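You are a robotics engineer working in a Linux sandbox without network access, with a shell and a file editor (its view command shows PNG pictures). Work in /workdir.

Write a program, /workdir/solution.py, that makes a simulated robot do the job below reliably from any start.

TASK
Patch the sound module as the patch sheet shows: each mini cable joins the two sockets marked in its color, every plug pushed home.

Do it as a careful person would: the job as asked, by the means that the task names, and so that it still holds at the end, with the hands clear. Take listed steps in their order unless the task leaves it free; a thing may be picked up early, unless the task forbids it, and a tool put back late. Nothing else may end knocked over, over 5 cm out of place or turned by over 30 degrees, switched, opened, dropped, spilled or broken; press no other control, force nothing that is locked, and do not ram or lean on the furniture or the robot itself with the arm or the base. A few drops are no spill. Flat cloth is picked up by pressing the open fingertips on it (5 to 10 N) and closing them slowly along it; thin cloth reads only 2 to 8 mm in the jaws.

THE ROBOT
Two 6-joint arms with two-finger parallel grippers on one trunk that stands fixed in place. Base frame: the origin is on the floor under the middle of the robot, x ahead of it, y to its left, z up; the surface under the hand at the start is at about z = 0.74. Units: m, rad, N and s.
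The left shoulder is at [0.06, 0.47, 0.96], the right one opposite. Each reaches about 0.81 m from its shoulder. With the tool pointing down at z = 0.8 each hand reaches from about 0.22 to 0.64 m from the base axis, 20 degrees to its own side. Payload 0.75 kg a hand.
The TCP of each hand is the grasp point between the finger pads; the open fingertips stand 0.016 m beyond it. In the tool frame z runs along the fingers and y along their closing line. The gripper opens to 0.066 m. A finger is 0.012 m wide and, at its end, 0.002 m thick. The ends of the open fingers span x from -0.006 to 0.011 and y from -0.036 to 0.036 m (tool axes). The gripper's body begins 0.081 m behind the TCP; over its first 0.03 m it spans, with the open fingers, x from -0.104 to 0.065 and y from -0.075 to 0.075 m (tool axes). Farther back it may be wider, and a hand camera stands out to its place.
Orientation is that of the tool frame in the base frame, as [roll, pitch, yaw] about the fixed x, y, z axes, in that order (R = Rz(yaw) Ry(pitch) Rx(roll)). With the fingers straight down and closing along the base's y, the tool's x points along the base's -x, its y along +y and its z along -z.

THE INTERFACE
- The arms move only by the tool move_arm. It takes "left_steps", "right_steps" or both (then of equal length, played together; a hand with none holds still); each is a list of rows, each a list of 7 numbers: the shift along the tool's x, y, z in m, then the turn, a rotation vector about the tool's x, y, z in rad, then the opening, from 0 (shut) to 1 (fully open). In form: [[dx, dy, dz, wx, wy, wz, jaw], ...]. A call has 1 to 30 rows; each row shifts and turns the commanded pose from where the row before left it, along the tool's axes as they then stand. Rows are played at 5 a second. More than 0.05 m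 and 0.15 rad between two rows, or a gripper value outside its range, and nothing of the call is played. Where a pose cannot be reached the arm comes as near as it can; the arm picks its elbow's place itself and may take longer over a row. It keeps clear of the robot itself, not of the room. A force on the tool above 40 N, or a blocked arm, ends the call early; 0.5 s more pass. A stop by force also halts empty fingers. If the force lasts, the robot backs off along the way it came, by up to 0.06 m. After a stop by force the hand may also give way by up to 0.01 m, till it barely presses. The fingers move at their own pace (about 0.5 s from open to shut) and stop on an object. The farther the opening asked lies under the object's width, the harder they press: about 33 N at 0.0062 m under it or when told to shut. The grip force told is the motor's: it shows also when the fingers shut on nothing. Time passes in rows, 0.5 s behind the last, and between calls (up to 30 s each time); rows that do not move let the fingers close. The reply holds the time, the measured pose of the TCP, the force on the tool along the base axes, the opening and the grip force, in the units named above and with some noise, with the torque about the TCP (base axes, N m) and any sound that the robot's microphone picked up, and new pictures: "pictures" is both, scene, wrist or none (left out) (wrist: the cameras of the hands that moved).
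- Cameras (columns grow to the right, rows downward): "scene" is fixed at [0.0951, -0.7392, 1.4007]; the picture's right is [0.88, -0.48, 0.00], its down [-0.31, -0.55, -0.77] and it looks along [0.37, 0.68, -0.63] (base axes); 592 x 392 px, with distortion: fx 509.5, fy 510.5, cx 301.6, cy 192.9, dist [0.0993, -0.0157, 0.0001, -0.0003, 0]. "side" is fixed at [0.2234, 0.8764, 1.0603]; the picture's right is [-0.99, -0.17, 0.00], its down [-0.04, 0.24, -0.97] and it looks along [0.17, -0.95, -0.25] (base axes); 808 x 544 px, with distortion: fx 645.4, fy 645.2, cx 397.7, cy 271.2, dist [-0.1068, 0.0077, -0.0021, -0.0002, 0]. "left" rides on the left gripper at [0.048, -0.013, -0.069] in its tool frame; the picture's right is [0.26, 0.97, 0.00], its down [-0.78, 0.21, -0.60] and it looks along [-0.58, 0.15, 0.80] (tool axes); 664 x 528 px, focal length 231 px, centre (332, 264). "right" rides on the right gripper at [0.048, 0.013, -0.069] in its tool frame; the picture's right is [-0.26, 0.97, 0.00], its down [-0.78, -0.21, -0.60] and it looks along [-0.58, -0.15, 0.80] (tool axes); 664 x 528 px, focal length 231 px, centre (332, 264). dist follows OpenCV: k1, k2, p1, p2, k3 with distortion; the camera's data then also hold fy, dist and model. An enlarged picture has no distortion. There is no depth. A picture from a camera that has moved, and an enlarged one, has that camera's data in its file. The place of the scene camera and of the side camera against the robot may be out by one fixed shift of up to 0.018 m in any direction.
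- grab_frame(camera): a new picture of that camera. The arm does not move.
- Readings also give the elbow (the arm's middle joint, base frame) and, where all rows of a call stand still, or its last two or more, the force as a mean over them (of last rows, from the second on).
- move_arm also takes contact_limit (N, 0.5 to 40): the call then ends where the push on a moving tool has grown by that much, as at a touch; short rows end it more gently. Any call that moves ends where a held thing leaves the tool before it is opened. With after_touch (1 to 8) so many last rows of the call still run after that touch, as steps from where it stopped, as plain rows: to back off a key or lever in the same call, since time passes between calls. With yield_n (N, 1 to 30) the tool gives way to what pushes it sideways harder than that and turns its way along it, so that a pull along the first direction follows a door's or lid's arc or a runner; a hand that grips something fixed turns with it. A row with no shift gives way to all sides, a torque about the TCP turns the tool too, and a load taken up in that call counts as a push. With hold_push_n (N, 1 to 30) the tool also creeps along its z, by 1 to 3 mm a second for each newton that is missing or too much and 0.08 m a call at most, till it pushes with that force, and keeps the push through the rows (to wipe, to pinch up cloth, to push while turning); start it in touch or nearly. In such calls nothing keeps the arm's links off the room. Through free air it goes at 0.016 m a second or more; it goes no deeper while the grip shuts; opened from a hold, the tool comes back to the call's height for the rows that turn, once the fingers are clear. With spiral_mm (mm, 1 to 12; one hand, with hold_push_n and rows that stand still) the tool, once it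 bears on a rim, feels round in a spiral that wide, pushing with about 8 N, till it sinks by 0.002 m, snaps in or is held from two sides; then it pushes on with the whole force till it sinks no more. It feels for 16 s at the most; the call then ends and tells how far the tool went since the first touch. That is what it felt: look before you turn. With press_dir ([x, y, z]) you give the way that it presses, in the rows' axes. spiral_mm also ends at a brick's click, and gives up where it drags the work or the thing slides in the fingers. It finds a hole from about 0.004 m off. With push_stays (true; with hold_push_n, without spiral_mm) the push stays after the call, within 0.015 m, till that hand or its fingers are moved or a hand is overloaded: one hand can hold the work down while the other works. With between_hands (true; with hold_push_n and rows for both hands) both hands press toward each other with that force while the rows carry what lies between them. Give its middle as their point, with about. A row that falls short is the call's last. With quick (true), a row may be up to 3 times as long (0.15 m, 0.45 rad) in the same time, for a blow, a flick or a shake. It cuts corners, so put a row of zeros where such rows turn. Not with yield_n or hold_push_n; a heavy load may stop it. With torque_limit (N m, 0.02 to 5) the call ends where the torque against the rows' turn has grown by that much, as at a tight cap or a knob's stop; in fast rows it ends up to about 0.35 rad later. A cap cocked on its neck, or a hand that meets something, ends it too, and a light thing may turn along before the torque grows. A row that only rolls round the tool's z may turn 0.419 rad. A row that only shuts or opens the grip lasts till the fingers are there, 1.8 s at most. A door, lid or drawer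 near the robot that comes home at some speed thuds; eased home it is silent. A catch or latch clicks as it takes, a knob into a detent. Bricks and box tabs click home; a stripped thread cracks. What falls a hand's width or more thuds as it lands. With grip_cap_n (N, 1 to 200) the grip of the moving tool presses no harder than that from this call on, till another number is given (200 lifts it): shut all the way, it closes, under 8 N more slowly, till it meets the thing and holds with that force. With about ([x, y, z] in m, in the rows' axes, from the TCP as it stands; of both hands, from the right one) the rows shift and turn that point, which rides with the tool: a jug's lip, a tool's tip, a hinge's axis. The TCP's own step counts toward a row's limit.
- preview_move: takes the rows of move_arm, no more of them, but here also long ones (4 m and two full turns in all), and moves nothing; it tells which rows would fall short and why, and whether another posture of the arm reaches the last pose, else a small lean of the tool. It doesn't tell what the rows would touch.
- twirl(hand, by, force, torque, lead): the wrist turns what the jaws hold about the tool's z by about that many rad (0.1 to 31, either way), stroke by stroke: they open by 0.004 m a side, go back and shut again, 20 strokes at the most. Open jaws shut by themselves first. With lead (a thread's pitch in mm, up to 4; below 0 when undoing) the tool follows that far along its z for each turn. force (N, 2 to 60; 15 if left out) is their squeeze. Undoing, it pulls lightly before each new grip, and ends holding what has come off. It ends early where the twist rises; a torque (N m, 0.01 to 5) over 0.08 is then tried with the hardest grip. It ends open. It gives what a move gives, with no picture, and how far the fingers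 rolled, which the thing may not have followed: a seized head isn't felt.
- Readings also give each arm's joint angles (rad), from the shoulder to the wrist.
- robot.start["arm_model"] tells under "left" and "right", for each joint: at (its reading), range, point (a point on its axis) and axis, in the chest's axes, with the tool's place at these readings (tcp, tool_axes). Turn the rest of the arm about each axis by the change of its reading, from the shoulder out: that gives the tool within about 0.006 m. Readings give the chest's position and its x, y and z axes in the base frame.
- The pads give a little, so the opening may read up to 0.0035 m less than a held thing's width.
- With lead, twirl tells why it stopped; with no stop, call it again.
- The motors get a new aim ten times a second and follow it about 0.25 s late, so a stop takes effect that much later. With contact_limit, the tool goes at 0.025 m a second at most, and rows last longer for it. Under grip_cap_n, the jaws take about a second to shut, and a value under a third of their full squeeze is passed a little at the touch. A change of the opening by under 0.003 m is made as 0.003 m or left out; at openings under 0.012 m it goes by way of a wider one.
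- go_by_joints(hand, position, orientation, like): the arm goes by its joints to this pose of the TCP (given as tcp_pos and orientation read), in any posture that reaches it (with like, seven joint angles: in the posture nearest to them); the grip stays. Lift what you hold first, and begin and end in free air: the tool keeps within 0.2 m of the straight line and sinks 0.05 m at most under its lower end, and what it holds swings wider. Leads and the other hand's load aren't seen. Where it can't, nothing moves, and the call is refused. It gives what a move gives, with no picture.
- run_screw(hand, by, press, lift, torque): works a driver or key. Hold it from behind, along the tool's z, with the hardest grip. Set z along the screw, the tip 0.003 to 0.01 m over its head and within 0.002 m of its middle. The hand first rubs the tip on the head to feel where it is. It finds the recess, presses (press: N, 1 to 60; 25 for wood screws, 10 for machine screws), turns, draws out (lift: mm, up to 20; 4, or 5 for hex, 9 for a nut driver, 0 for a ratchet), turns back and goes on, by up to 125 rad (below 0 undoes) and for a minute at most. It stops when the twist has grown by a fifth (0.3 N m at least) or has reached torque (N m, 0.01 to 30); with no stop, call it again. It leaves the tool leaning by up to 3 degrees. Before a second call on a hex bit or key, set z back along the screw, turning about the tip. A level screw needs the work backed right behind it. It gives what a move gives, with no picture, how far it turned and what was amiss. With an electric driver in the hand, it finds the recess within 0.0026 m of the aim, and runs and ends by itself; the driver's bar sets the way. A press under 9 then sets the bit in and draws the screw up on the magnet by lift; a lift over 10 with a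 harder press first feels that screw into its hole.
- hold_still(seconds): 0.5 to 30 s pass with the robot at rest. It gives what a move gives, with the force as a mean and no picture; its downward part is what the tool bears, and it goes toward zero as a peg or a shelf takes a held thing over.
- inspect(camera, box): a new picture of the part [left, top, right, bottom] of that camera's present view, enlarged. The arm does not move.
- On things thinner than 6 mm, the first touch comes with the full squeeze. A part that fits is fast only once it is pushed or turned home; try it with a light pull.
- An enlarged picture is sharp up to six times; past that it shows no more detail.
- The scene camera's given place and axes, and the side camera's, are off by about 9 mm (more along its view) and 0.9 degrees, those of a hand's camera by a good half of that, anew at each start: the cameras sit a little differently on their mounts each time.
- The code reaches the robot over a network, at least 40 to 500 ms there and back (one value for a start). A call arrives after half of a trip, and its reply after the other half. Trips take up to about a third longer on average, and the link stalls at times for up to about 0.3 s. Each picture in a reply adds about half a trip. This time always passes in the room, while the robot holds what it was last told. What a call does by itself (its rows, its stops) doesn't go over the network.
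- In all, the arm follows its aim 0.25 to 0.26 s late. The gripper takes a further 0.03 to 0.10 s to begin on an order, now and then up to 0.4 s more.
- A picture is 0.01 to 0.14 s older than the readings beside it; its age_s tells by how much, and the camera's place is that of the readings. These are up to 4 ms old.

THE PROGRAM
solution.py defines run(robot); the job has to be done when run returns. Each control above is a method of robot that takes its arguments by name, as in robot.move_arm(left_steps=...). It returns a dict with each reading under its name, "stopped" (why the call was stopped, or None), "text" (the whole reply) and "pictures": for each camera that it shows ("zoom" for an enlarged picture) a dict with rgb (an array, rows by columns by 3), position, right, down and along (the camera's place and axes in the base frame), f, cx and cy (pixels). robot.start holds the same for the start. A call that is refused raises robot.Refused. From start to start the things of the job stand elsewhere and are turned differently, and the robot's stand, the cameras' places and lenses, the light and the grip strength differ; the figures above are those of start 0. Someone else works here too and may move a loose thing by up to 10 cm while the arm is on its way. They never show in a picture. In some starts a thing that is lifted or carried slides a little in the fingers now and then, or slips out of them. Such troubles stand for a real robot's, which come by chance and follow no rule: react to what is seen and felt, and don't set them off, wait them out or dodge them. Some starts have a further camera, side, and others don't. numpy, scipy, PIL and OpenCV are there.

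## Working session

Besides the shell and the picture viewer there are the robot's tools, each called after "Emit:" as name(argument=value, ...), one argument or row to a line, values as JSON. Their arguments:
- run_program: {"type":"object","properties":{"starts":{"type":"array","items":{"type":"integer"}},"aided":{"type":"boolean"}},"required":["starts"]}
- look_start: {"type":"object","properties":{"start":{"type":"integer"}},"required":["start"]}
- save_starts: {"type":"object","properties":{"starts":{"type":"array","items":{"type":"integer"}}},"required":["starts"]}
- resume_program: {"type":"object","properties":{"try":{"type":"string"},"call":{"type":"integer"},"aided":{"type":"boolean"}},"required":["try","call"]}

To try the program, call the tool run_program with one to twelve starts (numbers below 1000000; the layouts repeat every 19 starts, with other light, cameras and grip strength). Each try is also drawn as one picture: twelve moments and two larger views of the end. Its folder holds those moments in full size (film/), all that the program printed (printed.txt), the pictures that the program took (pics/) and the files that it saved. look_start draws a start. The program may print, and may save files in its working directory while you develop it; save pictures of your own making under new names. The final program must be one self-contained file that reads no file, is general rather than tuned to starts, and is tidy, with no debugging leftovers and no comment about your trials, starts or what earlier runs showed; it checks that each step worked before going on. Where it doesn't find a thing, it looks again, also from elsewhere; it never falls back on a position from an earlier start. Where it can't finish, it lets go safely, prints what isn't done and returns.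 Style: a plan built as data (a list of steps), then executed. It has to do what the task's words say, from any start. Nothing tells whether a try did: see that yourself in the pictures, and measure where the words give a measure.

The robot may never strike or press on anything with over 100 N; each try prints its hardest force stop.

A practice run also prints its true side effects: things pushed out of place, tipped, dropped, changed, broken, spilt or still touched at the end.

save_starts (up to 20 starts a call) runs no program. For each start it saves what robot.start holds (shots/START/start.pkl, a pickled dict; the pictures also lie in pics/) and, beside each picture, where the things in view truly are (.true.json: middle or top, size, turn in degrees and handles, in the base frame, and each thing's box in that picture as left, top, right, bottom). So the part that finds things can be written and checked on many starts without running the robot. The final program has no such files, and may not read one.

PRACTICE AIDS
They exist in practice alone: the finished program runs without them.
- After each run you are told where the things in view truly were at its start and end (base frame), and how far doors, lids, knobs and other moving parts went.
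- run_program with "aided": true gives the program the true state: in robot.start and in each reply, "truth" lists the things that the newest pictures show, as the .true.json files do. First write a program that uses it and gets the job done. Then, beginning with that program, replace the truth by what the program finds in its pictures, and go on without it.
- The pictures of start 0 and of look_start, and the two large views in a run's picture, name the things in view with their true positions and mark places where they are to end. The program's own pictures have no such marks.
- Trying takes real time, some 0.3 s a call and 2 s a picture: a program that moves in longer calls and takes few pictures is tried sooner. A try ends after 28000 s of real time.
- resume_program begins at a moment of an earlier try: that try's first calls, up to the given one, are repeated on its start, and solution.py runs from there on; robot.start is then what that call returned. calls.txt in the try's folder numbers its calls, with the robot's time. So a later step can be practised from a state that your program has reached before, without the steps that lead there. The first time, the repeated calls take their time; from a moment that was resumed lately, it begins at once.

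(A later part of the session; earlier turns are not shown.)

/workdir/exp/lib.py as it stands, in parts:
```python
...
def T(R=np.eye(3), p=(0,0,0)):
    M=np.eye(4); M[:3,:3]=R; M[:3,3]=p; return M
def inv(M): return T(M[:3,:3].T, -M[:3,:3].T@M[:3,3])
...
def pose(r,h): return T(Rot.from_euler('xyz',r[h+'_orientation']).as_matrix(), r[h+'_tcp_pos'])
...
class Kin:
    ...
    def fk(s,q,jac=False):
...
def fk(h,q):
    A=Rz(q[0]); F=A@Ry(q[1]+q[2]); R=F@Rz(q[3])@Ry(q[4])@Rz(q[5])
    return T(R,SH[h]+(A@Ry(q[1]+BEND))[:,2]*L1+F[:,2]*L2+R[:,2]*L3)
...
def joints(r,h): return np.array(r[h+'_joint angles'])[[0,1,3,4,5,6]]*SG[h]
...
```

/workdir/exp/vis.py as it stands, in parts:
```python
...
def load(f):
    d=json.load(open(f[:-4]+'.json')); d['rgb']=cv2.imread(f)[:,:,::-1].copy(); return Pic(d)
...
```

```bash
cd /workdir; cat exp/lib.py; cat exp/vis.py
```

```text
import numpy as np, pickle, time, cv2
from scipy.spatial.transform import Rotation as Rot
np.set_printoptions(precision=4, suppress=True, linewidth=170)
def T(R=np.eye(3), p=(0,0,0)):
    M=np.eye(4); M[:3,:3]=R; M[:3,3]=p; return M
def inv(M): return T(M[:3,:3].T, -M[:3,:3].T@M[:3,3])
def rv(v): return cv2.Rodrigues(np.asarray(v,float))[0]
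def log(R): return Rot.from_matrix(R).as_rotvec()
def pose(r,h): return T(Rot.from_euler('xyz',r[h+'_orientation']).as_matrix(), r[h+'_tcp_pos'])
DOWN=np.diag([-1.,1,-1])
def orient(yaw=0,pitch=0,roll=0):
    "pitch>0: fingers point ahead (+x)"
    return rv([0,0,np.radians(yaw)])@rv([0,-np.radians(pitch),0])@rv([np.radians(roll),0,0])@DOWN
class Kin:
    def __init__(s,start,h):
        m=start['arm_model'][h]; k=[0,1,3,4,5,6]
        s.q0=np.array(m['at'])[k]; s.rng=np.array(m['range'])[k]
        c=np.array(start['chest position'])
        s.pt=np.array(m['point'])[k]+c; s.ax=np.array(m['axis'])[k]; s.ax/=np.linalg.norm(s.ax,axis=1)[:,None]
        u,_,vt=np.linalg.svd(np.array(m['tool_axes']).T)
        s.T0=T(u@vt,np.array(m['tcp'])+c)
    def fk(s,q,jac=False):
        M=np.eye(4); A=[];P=[]
        for a,p,d in zip(s.ax,s.pt,q-s.q0):
            A.append(M[:3,:3]@a); P.append(M[:3,:3]@p+M[:3,3])
            R=rv(a*d); M=M@T(R,p-R@p)
        M=M@s.T0
        if not jac: return M
        A=np.array(A);P=np.array(P)
        return M,np.vstack([np.cross(A,M[:3,3]-P).T,A.T])
    def ik(s,G,q):
        q=np.array(q,float)
        for i in range(40):
            M,J=s.fk(q,True); e=np.r_[G[:3,3]-M[:3,3],log(G[:3,:3]@M[:3,:3].T)]
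            if np.abs(e).max()<1e-6: break
            d=np.linalg.solve(J.T@J+1e-6*np.eye(6),J.T@e); q+=d*min(1,0.4/np.abs(d).max())
        return q,np.abs(e).max()
class Bot:
    def __init__(s,robot):
        s.robot=robot; s.r=robot.start; s.log=[]
        s.cmd={h:pose(s.r,h) for h in('left','right')}; s.jaw={h:1. for h in s.cmd}
        s.rec('start',{},s.r)
    def rec(s,name,kw,r):
        d={k:v for k,v in r.items() if k!='pictures'}
        s.log.append((name,kw,d,{h:c.copy() for h,c in s.cmd.items()}))
        pickle.dump(s.log,open('log.pkl','wb'))
    def call(s,name,**kw):
        r=getattr(s.robot,name)(**kw)
        if 'left_tcp_pos' in r: s.r=r
        s.rec(name,kw,r); return r
    def move(s,goals,speed=0.04,turn=0.14,jaw={},**kw):
        n=1
        for h,G in goals.items():
            D=inv(s.cmd[h])@G
            n=max(n,int(np.ceil(np.linalg.norm(D[:3,3])/speed)),int(np.ceil(np.linalg.norm(log(D[:3,:3]))/turn)))
        rows={}
        for h,G in goals.items():
            s.jaw[h]=jaw.get(h,s.jaw[h])
            C=s.cmd[h]; w=log(C[:3,:3].T@G[:3,:3]); P=C; rows[h]=[]
            for i in range(1,n+1):
                N=T(C[:3,:3]@rv(w*i/n),C[:3,3]+(G[:3,3]-C[:3,3])*i/n); D=inv(P)@N
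                rows[h].append([float(x) for x in [*D[:3,3],*log(D[:3,:3]),s.jaw[h]]]); P=N
            s.cmd[h]=G.copy()
        for i in range(0,n,30):
            r=s.call('move_arm',**{h+'_steps':v[i:i+30] for h,v in rows.items()},**kw)
        for h in goals: s.show(h)
        return r
    def show(s,h):
        r=s.r; M=pose(r,h); C=s.cmd[h]
        print(f"t={r['time']} {h} p={M[:3,3]} dp={(M[:3,3]-C[:3,3])*1e3} dr={np.degrees(log(M[:3,:3]@C[:3,:3].T)).round(1)} F={r[h+'_wrist_force']} op={r[h+'_opening']} gf={r[h+'_finger_force']} {r['stopped']}")
        extra=[l for l in r['text'].split('\n') if not l.startswith(('left_','right_','chest','time','left joints','right joints'))]
        if extra: print('   ',extra)
    def zoom(s,cam,box): return s.call('inspect',camera=cam,box=[int(b) for b in box])
    def zoom_at(s,cam,p,size):
        c=s.robot.start['pictures'].get(cam) or s.cams[cam]
        d=np.array(p)-c['position']; z=d@c['along']; u=c['cx']+c['f']*(d@c['right'])/z; v=c['cy']+c['f']*(d@c['down'])/z; w=size/2*c['f']/z
        H,W=c['rgb'].shape[:2]
        return s.zoom(cam,[max(0,u-w),max(0,v-w*.67),min(W,u+w),min(H,v+w*.67)])
L1,L2,L3,BEND=np.hypot(.3,.06),0.3,0.2,np.arctan2(.06,.3)
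SH={'left':np.array([.06,.47,.96]),'right':np.array([.06,-.47,.96])}
SG={'left':np.array([-1,1,1,-1,1,-1.]),'right':np.ones(6)}
LO=np.array([-3.054,-1.815,0.2,-3.054,-1.83,-3.054]);HI=np.array([3.054,1.22,3.1,3.054,2.199,3.054])
def Rz(a): c,s=np.cos(a),np.sin(a); return np.array([[c,-s,0],[s,c,0],[0,0,1]])
def Ry(a): c,s=np.cos(a),np.sin(a); return np.array([[c,0,s],[0,1,0],[-s,0,c]])
def fk(h,q):
    A=Rz(q[0]); F=A@Ry(q[1]+q[2]); R=F@Rz(q[3])@Ry(q[4])@Rz(q[5])
    return T(R,SH[h]+(A@Ry(q[1]+BEND))[:,2]*L1+F[:,2]*L2+R[:,2]*L3)
def ik(h,M,flip=False):
    w=M[:3,3]-L3*M[:3,2]-SH[h]; r=np.hypot(*w[:2]); c=(w@w-L1**2-L2**2)/(2*L1*L2)
    if abs(c)>1: return None
    e=np.arccos(c); q0=np.arctan2(w[1],w[0]); q1=np.arctan2(r,w[2])-np.arctan2(L2*np.sin(e),L1+L2*c)-BEND; q2=e+BEND
    W=(Rz(q0)@Ry(q1+q2)).T@M[:3,:3]; s=-1 if flip else 1
    return np.array([q0,q1,q2,np.arctan2(s*W[1,2],s*W[0,2]),s*np.arccos(np.clip(W[2,2],-1,1)),np.arctan2(s*W[2,1],-s*W[2,0])])
def joints(r,h): return np.array(r[h+'_joint angles'])[[0,1,3,4,5,6]]*SG[h]
DEAD=np.array([.004,.018,.008,.005,.006,.004])
class Servo:
    def __init__(s,b,h,lead=None):
        s.b,s.h=b,h; s.lead=np.clip(ik(h,b.cmd[h])-ik(h,pose(b.r,h)),-DEAD,DEAD)
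    def step(s,D,gain=1.0,**kw):
        b,h=s.b,s.h; M=pose(b.r,h); q=ik(h,M); dq=ik(h,M@D)-q
        k=np.clip(abs(dq)/0.002,0,1); want=s.lead+k*(np.sign(dq)*DEAD*gain-s.lead)
        dc=dq+want-s.lead; b.move({h:fk(h,ik(h,b.cmd[h])+dc)},**kw)
        got=ik(h,pose(b.r,h))-q; s.lead=np.clip(s.lead+dc-got,-DEAD,DEAD)
        print('    dq',(dq*1e3).round(1),'got',(got*1e3).round(1))
import numpy as np, cv2, json
from lib import T, inv, rv, log
def unit(v): return v/np.linalg.norm(v,axis=-1,keepdims=True)
def ap(M,P): return np.asarray(P)@M[:3,:3].T+M[:3,3]
class Pic:
    def __init__(s,d):
        s.rgb=d['rgb']; s.f=d['f']; s.c=np.array([d['cx'],d['cy']])-.5
        u,_,vt=np.linalg.svd(np.array([d['right'],d['down'],d['along']]).T)
        s.pose=T(u@vt,d['position']); s.size=np.array(s.rgb.shape[1::-1])
        s.log=np.log(cv2.GaussianBlur(s.rgb.astype(np.float32),(0,0),0.8)+12)
    def px(s,P):
        P=np.asarray(P); return P[...,:2]/np.maximum(P[...,2:],1e-4)*s.f+s.c
    def ray(s,u):
        d=(np.asarray(u)-s.c)/s.f; return np.concatenate([d,np.ones_like(d[...,:1])],-1)
    def inside(s,u,m=1): return ((u>=m)&(u<=s.size-1-m)).all(-1)
def sample(im,u):
    u=np.clip(u,-1e4,1e4).astype(np.float32); sh=u.shape[:-1]; u=u.reshape(-1,sh[-1],2)
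    return cv2.remap(im,u[...,0],u[...,1],cv2.INTER_LINEAR,borderMode=cv2.BORDER_REPLICATE).reshape(sh+im.shape[2:])
def load(f):
    d=json.load(open(f[:-4]+'.json')); d['rgb']=cv2.imread(f)[:,:,::-1].copy(); return Pic(d)
PX,PY=0.046,0.048
SOCK=np.array([[(r-1)*PX,(2.5-c)*PY,0] for r in range(3) for c in range(6) if r<2 or c>3])
def panel_edges():
    a=np.arange(20)*np.pi/10; D=np.stack([np.cos(a),np.sin(a),0*a],1)
    P=[s+0.0061*D for s in SOCK]; N=[D for s in SOCK]
    for y in np.arange(-2,3)*PY:
        for sg in(-1,1):
            x=np.linspace(-0.072,0.066,14); P.append(np.stack([x,0*x+y+sg*0.0004,0*x],1)); N.append(np.tile([0,sg,0],(14,1)))
    for c in range(6):
        y=(2.5-c)*PY+np.linspace(-0.019,0.019,6); P.append(np.stack([0*y-0.0761,y,0*y],1)); N.append(np.tile([1,0,0],(6,1)))
    return np.vstack(P),np.vstack(N).astype(float)
EP,EN=panel_edges()
def peaks(score,t):
    k=np.clip(score.argmax(1),1,len(t)-2); i=np.arange(len(k)); a,b,c=score[i,k-1],score[i,k],score[i,k+1]
    return t[k]+(t[1]-t[0])*np.clip(0.5*(a-c)/np.minimum(a-2*b+c,-1e-9),-1,1),b
def fit_panel(pic,M,reaches=(0.003,0.002,0.001,0.001)):
    grey=pic.log.mean(2)
    for reach in reaches:
        Q=ap(M,EP); u=pic.px(Q); tan=pic.px(ap(M,EP+np.cross(EN,[0,0,1e-4])))-u
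        n=unit(tan[:,::-1]*[1,-1]+1e-12); sc=((pic.px(ap(M,EP+EN*1e-4))-u)*n).sum(1)*1e4; n*=np.sign(sc)[:,None]; sc=abs(sc)
        ok=pic.inside(u,4)&(Q[:,2]>0.02)
        if ok.sum()<20: return M,0,0
        u,n,P,r=u[ok],n[ok],EP[ok],np.maximum(sc[ok]*reach,2.5)
        t=np.linspace(-1,1,25); w=u[:,None]+n[:,None]*(r[:,None]*t)[...,None]
        g=sample(grey,w+n[:,None])-sample(grey,w-n[:,None]); d,st=peaks(np.minimum(g,0.8+0.1*g)*(1-0.4*t*t),t)
        goal=u+n*(d*r)[:,None]; good=st>0.08
        for it in range(6):
            Q=ap(M,P); e=((goal-pic.px(Q))*n).sum(1)
            G=np.c_[n,-(n*Q[:,:2]).sum(1)/Q[:,2]]*(pic.f/Q[:,2:]); J=np.c_[G,np.cross(Q,G)]
            w=good/(1+(e/np.maximum(0.4,r*0.5*0.7**it))**2)**2
            x=np.linalg.solve((J.T*w)@J+np.diag([1e4]*3+[1e2]*3),(J.T*w)@e); M=T(rv(x[3:]),x[:3])@M
    inl=good&(abs(e)<0.8)
    return M,inl.sum(),inl.sum()/len(inl)
def find_panel(pic,prior,spread):
    res=0.001; hx,hy=0.075+spread,0.15+spread
    X,Y=np.meshgrid(np.arange(-hx,hx,res/2),np.arange(-hy,hy,res/2),indexing='ij')
    u=pic.px(ap(prior,np.stack([X,Y,0*X],-1)))
    g=cv2.resize(np.where(pic.inside(u),sample(pic.log.mean(2),u),0).astype(np.float32),None,fx=.5,fy=.5,interpolation=cv2.INTER_AREA)
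    g=cv2.GaussianBlur(g,(0,0),0.8); I,J=np.indices(g.shape); a=np.arange(12)*np.pi/6
    ring=lambda r:np.array([sample(g,np.stack([J+r*np.cos(b),I+r*np.sin(b)],-1)) for b in a])
    diff=np.sort(ring(8.5)-ring(4),0); resp=np.minimum(diff[1],0.5)-0.3*(diff[10]-diff[1])+0.1*diff.mean(0).clip(0,.6)
    k=np.argwhere((resp==cv2.dilate(resp.astype(np.float32),np.ones((11,11))))&(resp>0.04)); k=k[np.argsort(-resp[tuple(k.T)])[:40]]
    C=(k+.25)*res-[hx,hy]; z=C@[1,1j]; m=SOCK[:,:2]@[1,1j]; best={}
    for i in range(len(z)):
        for j in range(len(z)):
            s=(z[j]-z[i])/(1j*PY)
            if abs(abs(s)-1)>0.2 or abs(np.angle(s))>0.35: continue
            for a0 in m:
                if abs(z[i]-a0)>spread*1.3: continue
                D=abs((z[i]+s*(m-a0))[:,None]-z); hit=D.min(1)<0.005+0.04*abs(m-a0)
                if hit.sum()>=3: best[tuple(np.where(hit,D.argmin(1),-1))]=hit.sum()
    out=(prior,0,0)
    for key in sorted(best,key=lambda k:-best[k])[:4]:
        key=np.array(key); hit=key>=0; U=pic.px(ap(prior,np.c_[C[key[hit]],np.zeros(hit.sum())])); M=prior
        for it in range(8):
            Q=ap(M,SOCK[hit]); e=((U-pic.px(Q))*Q[:,2:]/pic.f).ravel(); G=np.concatenate([np.tile(np.eye(2),(len(Q),1,1)),-(Q[:,:2]/Q[:,2:])[...,None]],2).reshape(-1,3)
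            Jc=np.c_[G,np.cross(np.repeat(Q,2,0),G)]; w=1/(1+(e/(0.03*0.6**it+0.001))**2); D=M@inv(prior); L=np.diag([1e-3]*3+[1e-4]*3)
            x=np.linalg.solve((Jc.T*w)@Jc+L,(Jc.T*w)@e-L@np.r_[D[:3,3],log(D[:3,:3])]); M=T(rv(x[3:]),x[:3])@M
        r=fit_panel(pic,M)
        if r[1]>out[1]: out=r
    return out
# plug: distance back from the tip, radius
PIN,BAR,END=0.014,0.040,0.050
def plug_outline(tip,ax,segs):
    "silhouette points and outward normals (camera frame) of (from, to, r0, r1, count) stretches"
    P=[];N=[]
    side=unit(np.cross(ax,tip)); near=np.cross(ax,side); dist=-(tip@near); near*=np.sign(dist); dist=abs(dist)
    for a,b,r0,r1,n in segs:
        s=np.linspace(a,b,n)[:,None]; r=np.linspace(r0,r1,n)[:,None]; k=r/dist
        for sg in(-1,1):
            nn=sg*side*np.sqrt(1-k*k)+near*k; P.append(tip-ax*s+nn*r); N.append(nn)
    return np.vstack(P),np.vstack(N)
def draw_plug(pic,tip,ax,im,col=(0,255,0)):
    side=unit(np.cross(ax,tip)); near=np.cross(ax,side); a=np.linspace(0,2*np.pi,40)[:,None]
    for s,r in[(0,.001),(.0025,.00175),(PIN,.0055),(BAR,.0055),(BAR,.0045),(END,.0028)]:
        for u in pic.px(tip-ax*s+r*(side*np.cos(a)+near*np.sin(a))): cv2.circle(im,tuple(np.round(u*8).astype(int)),4,col,-1,cv2.LINE_AA,3)
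    for u in pic.px(plug_outline(tip,ax,[(.0025,PIN,.00175,.00175,12),(PIN,BAR,.0055,.0055,20),(BAR,END,.0045,.0028,8)])[0]): cv2.circle(im,tuple(np.round(u*8).astype(int)),4,col,-1,cv2.LINE_AA,3)
```

View /workdir/start0/pics/000_scene.png

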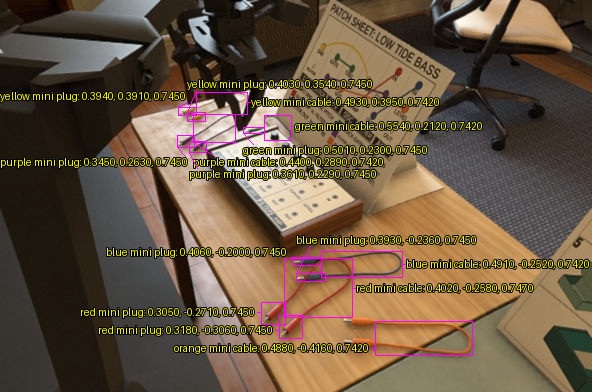

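View /workdir/start0/pics/000_left.png

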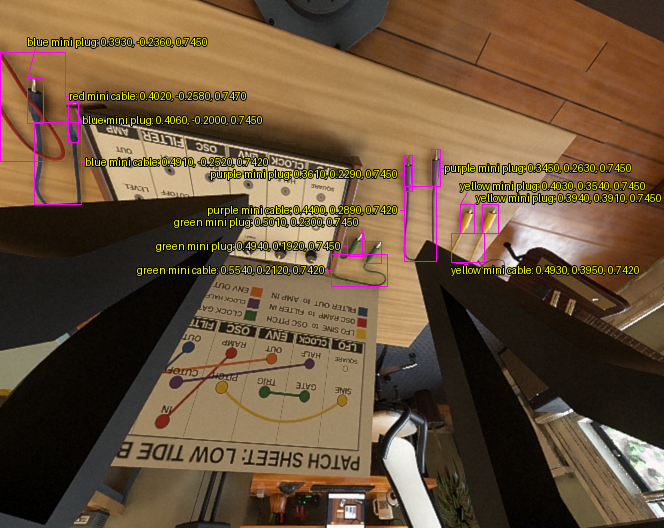

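View /workdir/start0/pics/000_side.png

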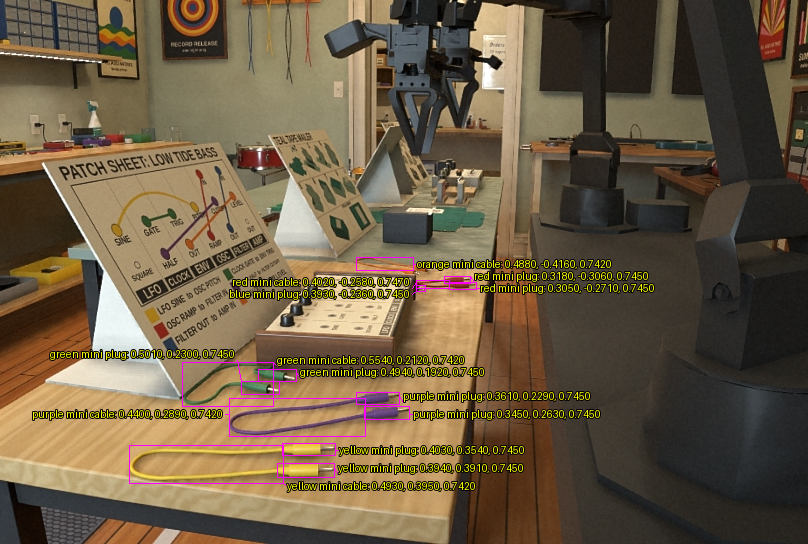

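```bash
cd /workdir; cat exp/cam.py exp/mont.py exp/mod0.py exp/geo.py; cat solution.py; ls shots/0 shots/0/pics; ls runs/009_start0/pics runs/007_start0/pics
```

```text
import numpy as np, cv2, json, pickle
def loadpic(f):
    d=json.load(open(f[:-4]+'.json')); d={k:(np.array(v) if isinstance(v,list) else v) for k,v in d.items()}
    d['rgb']=cv2.imread(f)[:,:,::-1].copy(); return d
def proj(c,P):
    d=np.asarray(P,float)-c['position']; z=d@c['along']; x=d@c['right']/z; y=d@c['down']/z
    if 'dist' in c:
        k1,k2,p1,p2,k3=c['dist']; r=np.minimum(x*x+y*y,1.2); g=1+k1*r+k2*r*r
        x,y=x*g+2*p1*x*y+p2*(r+2*x*x),y*g+p1*(r+2*y*y)+2*p2*x*y
    u=np.stack([c['cx']+c['f']*x,c['cy']+c.get('fy',c['f'])*y],-1); u[z<0.01]=-1e4
    return u
def top(c,z,x0,x1,y0,y1,res):
    X,Y=np.meshgrid(np.arange(x1,x0,-res),np.arange(y1,y0,-res),indexing='ij')
    u=proj(c,np.stack([X,Y,X*0+z],-1)).astype(np.float32)
    return cv2.remap(c['rgb'],u[...,0],u[...,1],cv2.INTER_CUBIC)
import sys,cv2,numpy as np,glob,os
# usage: mont.py ncols width files...
n=int(sys.argv[1]); w=int(sys.argv[2]); fs=sys.argv[3:]
ims=[]
for f in fs:
    a=cv2.imread(f); a=cv2.resize(a,(w,int(w*a.shape[0]/a.shape[1])),interpolation=cv2.INTER_AREA if w<a.shape[1] else cv2.INTER_CUBIC)
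    cv2.putText(a,os.path.basename(f)[:-4],(4,14),0,0.5,(0,255,255),1); ims.append(a)
h=max(a.shape[0] for a in ims); ims=[np.pad(a,((0,h-a.shape[0]),(0,0),(0,0))) for a in ims]
while len(ims)%n: ims.append(ims[0]*0)
cv2.imwrite('/workdir/v/a.png',np.vstack([np.hstack(ims[i:i+n]) for i in range(0,len(ims),n)]))
import sys; sys.path.insert(0,'exp')
from cam import *
from scipy.optimize import least_squares
np.set_printoptions(precision=4, suppress=True, linewidth=170)
PX,PY=0.045,0.048
S=[(r,c) for r in range(3) for c in range(6) if r<2 or c>3]
def templ(res):
    X,Y=np.meshgrid(np.arange(0.07,-0.095,-res/4),np.arange(0.15,-0.15,-res/4),indexing='ij')
    im=np.ones(X.shape,np.float32)
    for r in range(3):
        for c in range(6):
            d=np.hypot(X-(r-1)*PX,Y-(2.5-c)*PY)
            if (r,c) in S: im[d<0.006]=0.45
            else: im[d<0.01]=0.1
    for c in range(6): im[(abs(X+0.083)<0.006)&(abs(Y-(2.5-c)*PY)<0.022)]=0.4
    return cv2.resize(im,None,fx=.25,fy=.25,interpolation=cv2.INTER_AREA)
res=0.002; tp=templ(res); tp=cv2.GaussianBlur(tp,(0,0),0.8); tp=tp-cv2.GaussianBlur(tp,(0,0),4)
def find(c,z=0.785):
    im=cv2.resize(top(c,z,0.15,0.75,-0.4,0.4,res/2),None,fx=.5,fy=.5,interpolation=cv2.INTER_AREA)
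    g=np.log(im.astype(np.float32).mean(2)+20); g=np.clip(g-cv2.GaussianBlur(g,(0,0),4),-.3,.3)
    best=(-1,)
    for a in range(-30,31,2):
        M=cv2.getRotationMatrix2D((200,150),-a,1); m=cv2.matchTemplate(cv2.warpAffine(g,M,g.shape[::-1]),tp,cv2.TM_CCORR)
        _,v,_,l=cv2.minMaxLoc(m)
        if v>best[0]:
            q=cv2.invertAffineTransform(M)@[l[0]+0.15/res,l[1]+0.07/res,1]; best=(v,0.75-q[1]*res,0.4-q[0]*res,a)
    return best
if __name__=='__main__':
  out={}
  for i in range(19):
    s=pickle.load(open(f'shots/{i}/start.pkl','rb'))
    r={k:find(c) for k,c in s['pictures'].items()}
    print(i,' | '.join(f'{k} {v[0]:.0f} {v[1]:.3f} {v[2]:.3f} {v[3]}' for k,v in r.items()))
    out[i]=r
  pickle.dump(out,open('exp/mod0.pkl','wb'))
import sys; sys.path.insert(0,'exp')
from cam import *
from lib import *
from scipy.optimize import least_squares
from scipy.ndimage import map_coordinates
S=[(r,c) for r in range(3) for c in range(6) if r<2 or c>3]
def campose(c): return T(np.array([c['right'],c['down'],c['along']]).T,c['position'])
def pr(c,M,P):
    d=P@M[:3,:3].T+M[:3,3]; return d[...,:2]/d[...,2:]*c['f']+[c['cx'],c['cy']]
def sock(r,c,px=0.045,py=0.048): return np.array([(r-1)*px,(2.5-c)*py,0])
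def fit(c,obs,px=0.045):
    K=np.array([[c['f'],0,c['cx']],[0,c['f'],c['cy']],[0,0,1]])
    P=np.array([sock(*k,px) for k in obs]); U=np.array(list(obs.values()),float)
    _,r,t=cv2.solvePnP(P,U,K,None,flags=cv2.SOLVEPNP_IPPE); r,t=cv2.solvePnPRefineLM(P,U,K,None,r,t)
    M=T(rv(r),t.ravel()); return M,np.sqrt(((pr(c,M,P)-U)**2).mean())
def refine(c,M,keys,px):
    g=cv2.GaussianBlur(c['rgb'].astype(np.float32).mean(2),(0,0),0.7); obs={}; rad=[]
    for k in keys:
        a=np.linspace(0,2*np.pi,48,endpoint=False); rr=np.arange(0.004,0.008,0.00002)
        D=np.stack([np.cos(a),np.sin(a),0*a],-1); u=pr(c,M,sock(*k,px)+D[:,None]*rr[None,:,None])
        v=map_coordinates(g,[u[...,1]-.5,u[...,0]-.5],order=3); e=rr[np.argmax(np.gradient(v,axis=1),1)]
        s=least_squares(lambda x:(D[:,:2]@x[:2]+x[2]-e)*1e3,[0,0,0.006],loss='cauchy',f_scale=0.1).x
        obs[k]=pr(c,M,sock(*k,px)+[s[0],s[1],0]); rad.append(s[2])
    return obs,np.array(rad)
if __name__=='__main__':
  k=664/500
  for f,obs in [('runs/007_start0/pics/019_zoom.png',{(0,1):(326*k,166*k),(0,2):(167*k,122*k),(0,0):(474*k,207*k),(1,0):(393*k,255*k),(1,1):(292*k,230*k),(1,2):(186*k,203*k),(1,3):(76*k,174*k)}),
   ('runs/004_start0/pics/005_left.png',{(0,5):(164,128),(0,4):(222,151),(0,3):(274,173),(0,2):(322,193),(0,1):(367,211),(0,0):(408,228),(1,0):(387,264),(1,1):(348,250),(1,2):(307,234),(1,3):(262,218),(1,5):(161,181)}),
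   ('runs/003_start0/pics/058_zoom.png',{(0,5):(68,241),(0,4):(157,257),(0,3):(243,272),(0,2):(325,286),(0,1):(403,300),(0,0):(478,314),(1,0):(468,376),(1,1):(399,365)})]:
    c=loadpic(f); M,e=fit(c,obs)
    for i in range(3): obs,rad=refine(c,M,obs,0.045); M,e=fit(c,obs)
    print(f,e,rad.mean(),[ (px,round(fit(c,obs,px)[1],3)) for px in (0.044,0.045,0.0455,0.046,0.047,0.048)])
    W=campose(c)@M; print(W[:3,3],np.degrees(log(W[:3,:3])))
    X,Y=np.meshgrid(np.arange(0.08,-0.11,-0.0002),np.arange(0.175,-0.175,-0.0002),indexing='ij')
    u=(pr(c,M,np.stack([X,Y,0*X],-1))-.5).astype(np.float32)
    cv2.imwrite('v/'+f[-12:],cv2.remap(c['rgb'],u[...,0],u[...,1],cv2.INTER_CUBIC)[:,:,::-1])
import sys; sys.path.insert(0,'/workdir/exp')
from lib import *
from vis import *
def run(robot):
    L=pickle.load(open('/workdir/runs/009_start0/log.pkl','rb'))
    robot.start.update({k:v for k,v in L[8][2].items() if k not in robot.start})
    b=Bot(robot); b.cmd=L[9][3]; b.jaw['left']=0
    W=T(Rz(0.09),[0.4597,0.0096,0.7828]); tip=np.array([0.0072,-0.0322,0.0848]); ax=unit(np.array([0.2022,-0.9781,-0.0494])); S=np.array([-0.046,0.072,0])
    def look():
        r=b.zoom('left',[190,50,490,290]); p=Pic(r['pictures']['zoom']); M,n,fr=fit_panel(p,inv(p.pose)@W,(0.004,0.003,0.002,0.001,0.001))
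        t=ap(inv(M),tip); a=M[:3,:3].T@ax
        print(b.r['time'],'tip',((t-S)*1e3).round(2),'tilt',np.degrees(a[:2]).round(1),n,'F',b.r['left_wrist_force'],b.r['stopped'])
    look()
    d=b.cmd['left'][:3,:3].T@[0,0,-1]
    r=b.call('move_arm',left_steps=[[0,0,0,0,0,0,0]]*3,hold_push_n=25,spiral_mm=4,press_dir=[float(x) for x in d]); b.show('left'); look()
    b.robot.start['pictures']=pickle.load(open('/workdir/shots/0/start.pkl','rb'))['pictures']
    b.zoom_at('side',[0.41,0.066,0.8],0.12)
    b.cmd['left']=pose(b.r,'left')
    for i in range(6):
        b.move({'left':T(np.eye(3),[0,0,0.008])@b.cmd['left']}); look()
        if i in(2,4): b.zoom_at('side',[0.45,0.066,0.8],0.3)
shots/0:
pics
start.pkl

shots/0/pics:
000_left.json
000_left.png
000_left.true.json
000_right.json
000_right.png
000_right.true.json
000_scene.json
000_scene.png
000_scene.true.json
000_side.json
000_side.png
000_side.true.json
runs/007_start0/pics:
000_left.json
000_left.png
000_right.json
000_right.png
000_scene.json
000_scene.png
000_side.json
000_side.png
001_left.json
001_left.png
004_left.json
004_left.png
007_left.json
007_left.png
008_zoom.json
008_zoom.png
010_zoom.json
010_zoom.png
012_zoom.json
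012_zoom.png
015_left.json
015_left.png
017_left.json
017_left.png
018_zoom.json
018_zoom.png
019_zoom.json
019_zoom.png
020_zoom.json
020_zoom.png
021_zoom.json
021_zoom.png
022_zoom.json
022_zoom.png

runs/009_start0/pics:
023_zoom.json
023_zoom.png
024_zoom.json
024_zoom.png
026_zoom.json
026_zoom.png
029_zoom.json
029_zoom.png
031_zoom.json
031_zoom.png
033_zoom.json
033_zoom.png
035_zoom.json
035_zoom.png
038_zoom.json
038_zoom.png
040_zoom.json
040_zoom.png
042_zoom.json
042_zoom.png
044_zoom.json
044_zoom.png
047_zoom.json
047_zoom.png
049_zoom.json
049_zoom.png
051_zoom.json
051_zoom.png
053_zoom.json
053_zoom.png
056_zoom.json
056_zoom.png
058_zoom.json
058_zoom.png
060_zoom.json
060_zoom.png
062_zoom.json
062_zoom.png
065_zoom.json
065_zoom.png
067_zoom.json
067_zoom.png
069_zoom.json
069_zoom.png
071_zoom.json
071_zoom.png
072_zoom.json
072_zoom.png
```

```bash
cd /workdir; python3 exp/mont.py 3 520 runs/007_start0/pics/{001_left,004_left,008_zoom,012_zoom,017_left,018_zoom,019_zoom,020_zoom,022_zoom}.png; cp v/a.png v/b.png; python3 exp/mont.py 5 360 shots/{0..18}/pics/000_scene.png
```

```text
(no output)
```

View /workdir/v/b.png

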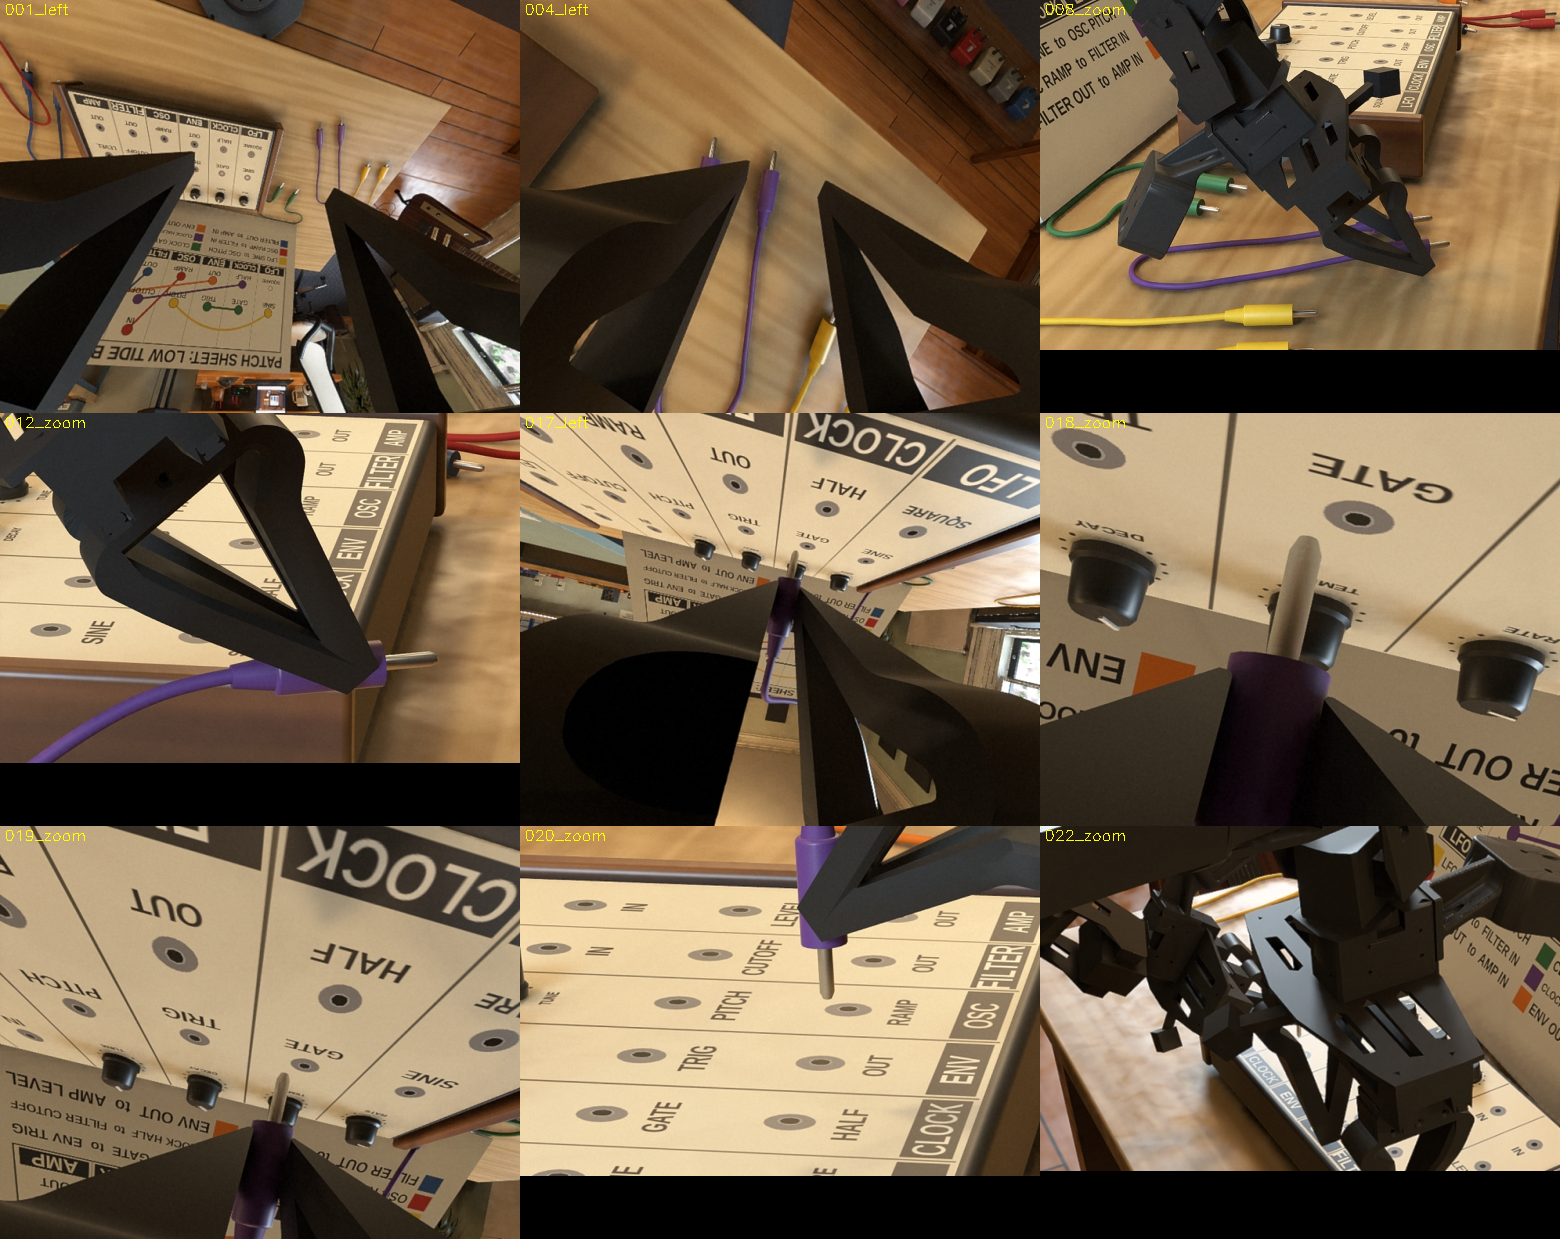

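View /workdir/v/a.png

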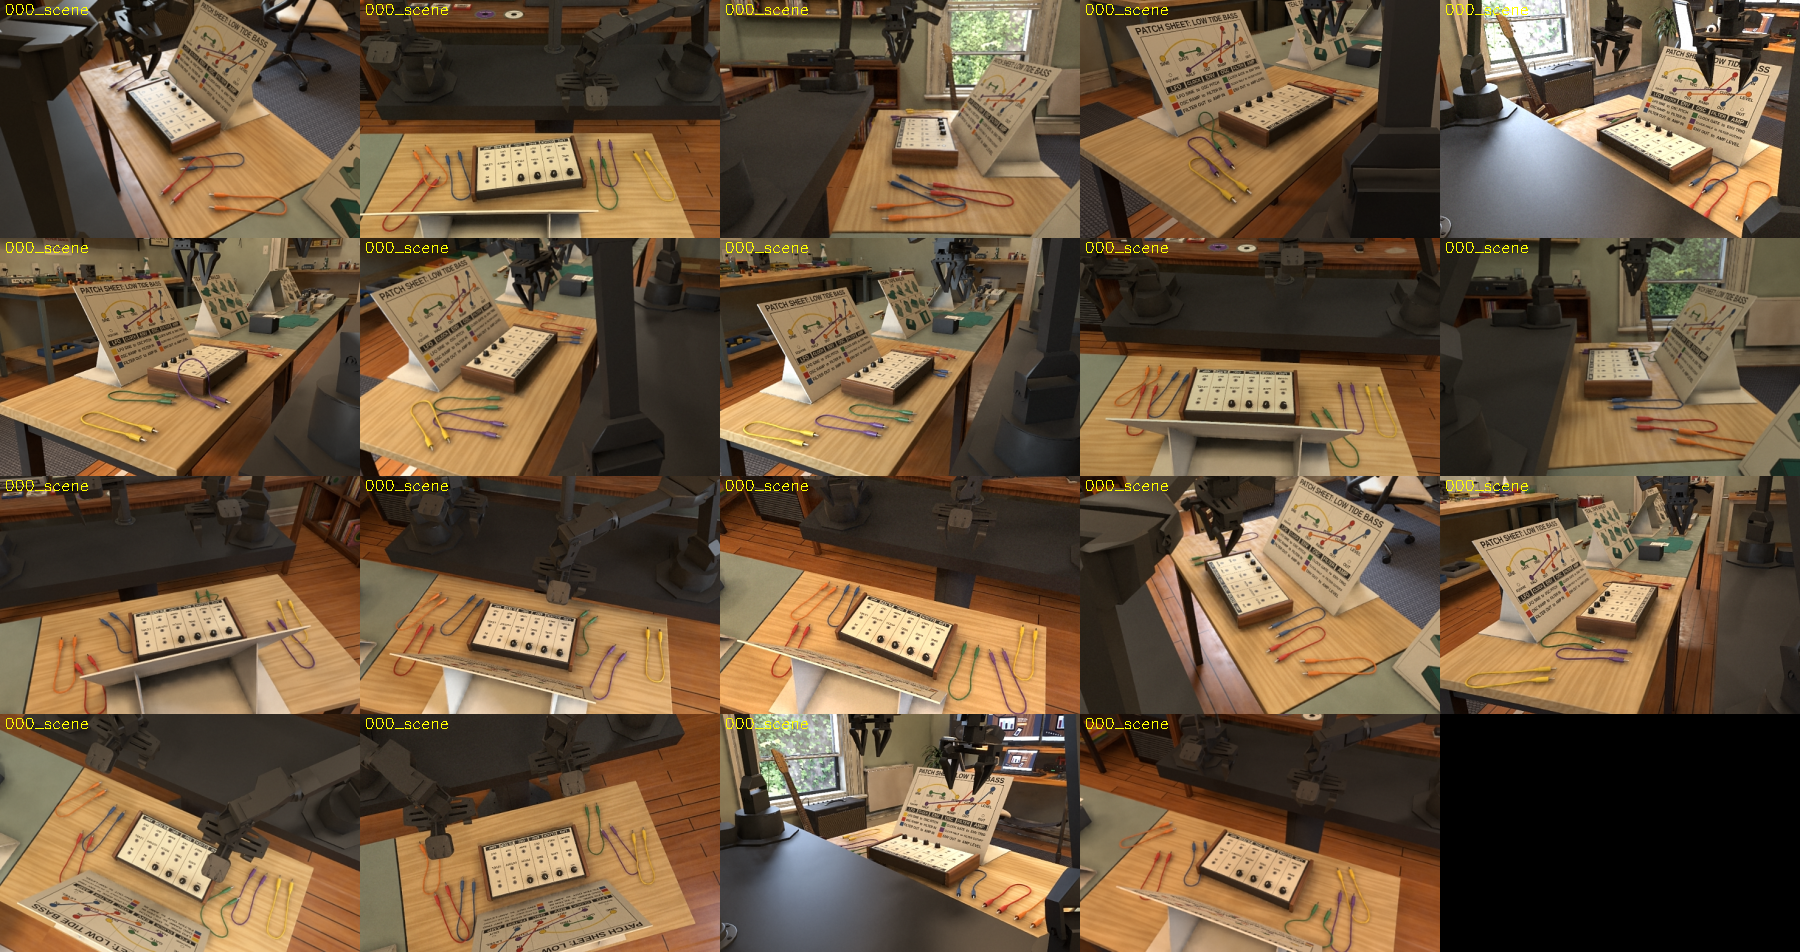

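```bash
cd /workdir
python3 - <<'E'
import sys; sys.path.insert(0,'exp')
from lib import *; import json
for i in range(19):
    s=pickle.load(open(f'shots/{i}/start.pkl','rb'))
    e=[np.abs(fk(h,joints(s,h))-pose(s,h)).max() for h in('left','right')]
    t=json.load(open(f'shots/{i}/pics/000_scene.true.json'))
    c=s['pictures']['left']; M=inv(pose(s,'left'))@T(np.array([c['right'],c['down'],c['along']]).T,c['position'])
    print(i,s['chest position'],np.round(e,4),np.round(s['left_tcp_pos'],2),np.round(s['right_tcp_pos'],2),c['rgb'].shape,round(c['f']),c['cx'],M[:3,3].round(4),M[:3,2].round(3),[k for k in c if k not in('rgb','position','right','down','along','f','cx','cy')])
print(t if not isinstance(t,list) else t[:2])
print(s['text'])
E
```

```text
0 [0.0, 0.0001, 0.9601] [0.002  0.0011] [0.34 0.11 1.02] [ 0.31 -0.16  1.05] (528, 664, 3) 231 332.0 [ 0.0477 -0.0117 -0.0689] [-0.578  0.153  0.802] ['age_s']
1 [0.0, 0.0001, 0.96] [0.0023 0.0025] [0.35 0.05 0.97] [ 0.36 -0.35  1.07] (528, 664, 3) 231 332.0 [ 0.0466 -0.0122 -0.0691] [-0.577  0.153  0.802] ['age_s']
2 [-0.0002, 0.0001, 0.9599] [0.0019 0.0024] [0.33 0.12 1.01] [ 0.32 -0.15  1.03] (528, 664, 3) 231 332.0 [ 0.047  -0.0134 -0.0692] [-0.576  0.154  0.803] ['age_s']
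3 [0.0001, 0.0, 0.9599] [0.0017 0.0018] [0.33 0.12 1.02] [ 0.32 -0.15  1.06] (528, 664, 3) 231 332.0 [ 0.0472 -0.0124 -0.0693] [-0.577  0.151  0.802] ['age_s']
4 [0.0, 0.0001, 0.9599] [0.0018 0.0013] [0.37 0.2  1.  ] [ 0.37 -0.19  1.03] (528, 664, 3) 231 332.0 [ 0.0483 -0.0131 -0.0692] [-0.576  0.153  0.803] ['age_s']
5 [-0.0002, -0.0001, 0.9601] [0.0024 0.0015] [0.41 0.28 1.03] [ 0.28 -0.07  1.09] (528, 664, 3) 231 332.0 [ 0.0469 -0.0129 -0.0691] [-0.577  0.153  0.803] ['age_s']
6 [-0.0001, -0.0, 0.9598] [0.0011 0.0028] [0.34 0.1  1.01] [ 0.37 -0.19  1.02] (528, 664, 3) 231 332.0 [ 0.0483 -0.0133 -0.0692] [-0.576  0.151  0.804] ['age_s']
7 [-0.0001, -0.0002, 0.9598] [0.0017 0.0016] [0.3  0.18 1.08] [ 0.33 -0.11  1.  ] (528, 664, 3) 231 332.0 [ 0.0478 -0.0121 -0.0692] [-0.577  0.152  0.803] ['age_s']
8 [0.0001, 0.0002, 0.96] [0.0015 0.0014] [0.29 0.01 1.04] [ 0.37 -0.41  1.04] (528, 664, 3) 231 332.0 [ 0.0476 -0.013  -0.0693] [-0.577  0.152  0.803] ['age_s']
9 [0.0002, 0.0, 0.96] [0.0006 0.0014] [0.4  0.27 1.01] [ 0.35 -0.06  1.02] (528, 664, 3) 231 332.0 [ 0.0484 -0.012  -0.0691] [-0.579  0.152  0.801] ['age_s']
10 [-0.0, 0.0, 0.96] [0.0019 0.0014] [0.36 0.2  1.02] [ 0.28 -0.08  1.08] (528, 664, 3) 231 332.0 [ 0.0485 -0.0124 -0.0692] [-0.576  0.153  0.803] ['age_s']
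11 [0.0001, -0.0002, 0.96] [0.0016 0.0005] [0.34 0.08 0.97] [ 0.3  -0.19  1.09] (528, 664, 3) 231 332.0 [ 0.0482 -0.0122 -0.0693] [-0.576  0.154  0.803] ['age_s']
12 [-0.0001, 0.0, 0.9601] [0.0014 0.0013] [0.35 0.05 1.02] [ 0.35 -0.3   1.08] (528, 664, 3) 231 332.0 [ 0.0469 -0.0128 -0.069 ] [-0.577  0.156  0.802] ['age_s']
13 [0.0, 0.0001, 0.9601] [0.001  0.0018] [0.31 0.17 1.1 ] [ 0.32 -0.16  1.07] (528, 664, 3) 231 332.0 [ 0.0478 -0.0115 -0.0692] [-0.575  0.154  0.803] ['age_s']
14 [0.0002, -0.0002, 0.96] [0.002  0.0017] [0.29 0.04 1.04] [ 0.34 -0.24  1.01] (528, 664, 3) 231 332.0 [ 0.0477 -0.0136 -0.069 ] [-0.577  0.152  0.802] ['age_s']
15 [-0.0001, -0.0001, 0.9602] [0.0024 0.0012] [0.36 0.21 1.01] [ 0.28 -0.09  1.08] (528, 664, 3) 231 332.0 [ 0.0476 -0.0136 -0.0689] [-0.577  0.152  0.802] ['age_s']
16 [-0.0001, -0.0, 0.9599] [0.0024 0.0012] [0.34 0.11 1.05] [ 0.37 -0.19  1.  ] (528, 664, 3) 231 332.0 [ 0.0475 -0.0132 -0.0691] [-0.577  0.151  0.803] ['age_s']
17 [0.0001, -0.0, 0.9601] [0.0012 0.0006] [0.29 0.2  1.1 ] [ 0.34 -0.1   1.03] (528, 664, 3) 231 332.0 [ 0.0471 -0.0117 -0.0693] [-0.577  0.152  0.803] ['age_s']
18 [0.0, -0.0, 0.96] [0.0007 0.0024] [0.34 0.08 0.97] [ 0.36 -0.21  1.01] (528, 664, 3) 231 332.0 [ 0.0477 -0.0122 -0.0693] [-0.577  0.154  0.802] ['age_s']
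{'time_s': 0.0, 'things': [{'name': 'yellow mini cable', 'centre': [0.45, 0.267, 0.742], 'corners': [[0.496, 0.309, 0.742], [0.375, 0.249, 0.745], [0.394, 0.215, 0.745], [0.511, 0.279, 0.742]], 'top_z': 0.745, 'box': [430, 272, 477, 345]}, {'name': 'yellow mini plug', 'centre': [0.355, 0.238, 0.745], 'size': [0.011, 0.011, 0.05], 'yaw': -62.0, 'tilt': 90, 'foot_top_z': [0.74, 0.751], 'box': [441, 252, 452, 274]}, {'name': 'yellow mini plug', 'centre': [0.373, 0.204, 0.745], 'size': [0.011, 0.011, 0.05], 'yaw': -62.0, 'tilt': 90, 'foot_top_z': [0.74, 0.751], 'box': [422, 253, 432, 275]}, {'name': 'green mini cable', 'centre': [0.593, 0.167, 0.744], 'corners': [[0.61, 0.226, 0.748], [0.548, 0.199, 0.745], [0.584, 0.108, 0.742], [0.608, 0.106, 0.742]], 'top_z': 0.752, 'box': [336, 330, 416, 385]}, {'name': 'green mini plug', 'centre': [0.525, 0.203, 0.745], 'size': [0.011, 0.011, 0.05], 'yaw': -99.0, 'tilt': 90, 'foot_top_z': [0.74, 0.751], 'box': [400, 319, 413, 343]}, {'name': 'green mini plug', 'centre': [0.519, 0.165, 0.745], 'size': [0.011, 0.011, 0.05], 'yaw': -99.0, 'tilt': 90, 'foot_top_z': [0.74, 0.751], 'box': [379, 309, 393, 332]}, {'name': 'red mini cable', 'centre': [0.612, -0.326, 0.742], 'corners': [[0.663, -0.293, 0.742], [0.536, -0.328, 0.745], [0.546, -0.365, 0.745], [0.67, -0.325, 0.742]], 'top_z': 0.745, 'box': [98, 244, 143, 307]}, {'name': 'red mini plug', 'centre': [0.514, -0.335, 0.745], 'size': [0.011, 0.011, 0.05], 'yaw': -74.0, 'tilt': 90, 'foot_top_z': [0.74, 0.751], 'box': [141, 225, 151, 246]}, {'name': 'red mini plug', 'centre': [0.524, -0.371, 0.745], 'size': [0.011, 0.011, 0.05], 'yaw': -74.0, 'tilt': 90, 'foot_top_z': [0.74, 0.751], 'box': [122, 225, 133, 244]}, {'name': 'purple mini cable', 'centre': [0.549, 0.248, 0.743], 'corners': [[0.608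, 0.267, 0.742], [0.474, 0.262, 0.746], [0.476, 0.224, 0.745], [0.609, 0.234, 0.742]], 'top_z': 0.746, 'box': [411, 312, 450, 394]}, {'name': 'purple mini plug', 'centre': [0.451, 0.26, 0.746], 'size': [0.011, 0.011, 0.05], 'yaw': -86.0, 'tilt': 88, 'foot_top_z': [0.74, 0.752], 'box': [445, 295, 454, 319]}, {'name': 'purple mini plug', 'centre': [0.453, 0.222, 0.745], 'size': [0.011, 0.011, 0.05], 'yaw': -85.0, 'tilt': 90, 'foot_top_z': [0.74, 0.751], 'box': [423, 289, 431, 313]}, {'name': 'blue mini cable', 'centre': [0.521, -0.229, 0.742], 'corners': [[0.571, -0.196, 0.742], [0.442, -0.239, 0.745], [0.463, -0.271, 0.745], [0.583, -0.23, 0.742]], 'top_z': 0.745, 'box': [170, 224, 207, 284]}, {'name': 'blue mini plug', 'centre': [0.423, -0.252, 0.745], 'size': [0.011, 0.011, 0.05], 'yaw': -57.0, 'tilt': 90, 'foot_top_z': [0.74, 0.751], 'box': [203, 207, 209, 225]}, {'name': 'blue mini plug', 'centre': [0.443, -0.283, 0.745], 'size': [0.011, 0.011, 0.05], 'yaw': -57.0, 'tilt': 90, 'foot_top_z': [0.74, 0.751], 'box': [184, 209, 190, 228]}, {'name': 'orange mini cable', 'centre': [0.476, -0.478, 0.742], 'corners': [[0.428, -0.418, 0.745], [0.405, -0.448, 0.745], [0.511, -0.529, 0.742], [0.532, -0.503, 0.742]], 'top_z': 0.745, 'box': [65, 185, 136, 221]}]}
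time: 0.0
left_tcp_pos: [0.3436, 0.0832, 0.9659]
left_orientation: [3.131, -0.01, 3.14]
left_wrist_force: [-0.5, 0.3, 0.3]
left_moment: [0.01, -0.03, -0.01]
left_opening: 0.066
left_finger_force: 0.1
left_joint angles: [0.937, 0.454, 0.0, 1.244, 0.002, 1.459, 0.935]
left_elbow: [0.169, 0.321, 1.2039]
right_tcp_pos: [0.363, -0.2084, 1.0095]
right_orientation: [-3.133, -0.007, -3.14]
right_wrist_force: [0.0, -0.6, 0.4]
right_moment: [-0.03, 0.02, 0.02]
right_opening: 0.066
right_finger_force: 0.1
right_joint angles: [0.712, 0.155, 0.0, 1.543, 0.0, 1.456, 0.71]
right_elbow: [0.1401, -0.401, 1.247]
chest position: [0.0, -0.0, 0.96]
chest axes: [[1.0, 0.0, 0.0], [0.0, 1.0, 0.0], [0.0, 0.0, 1.0]]
```

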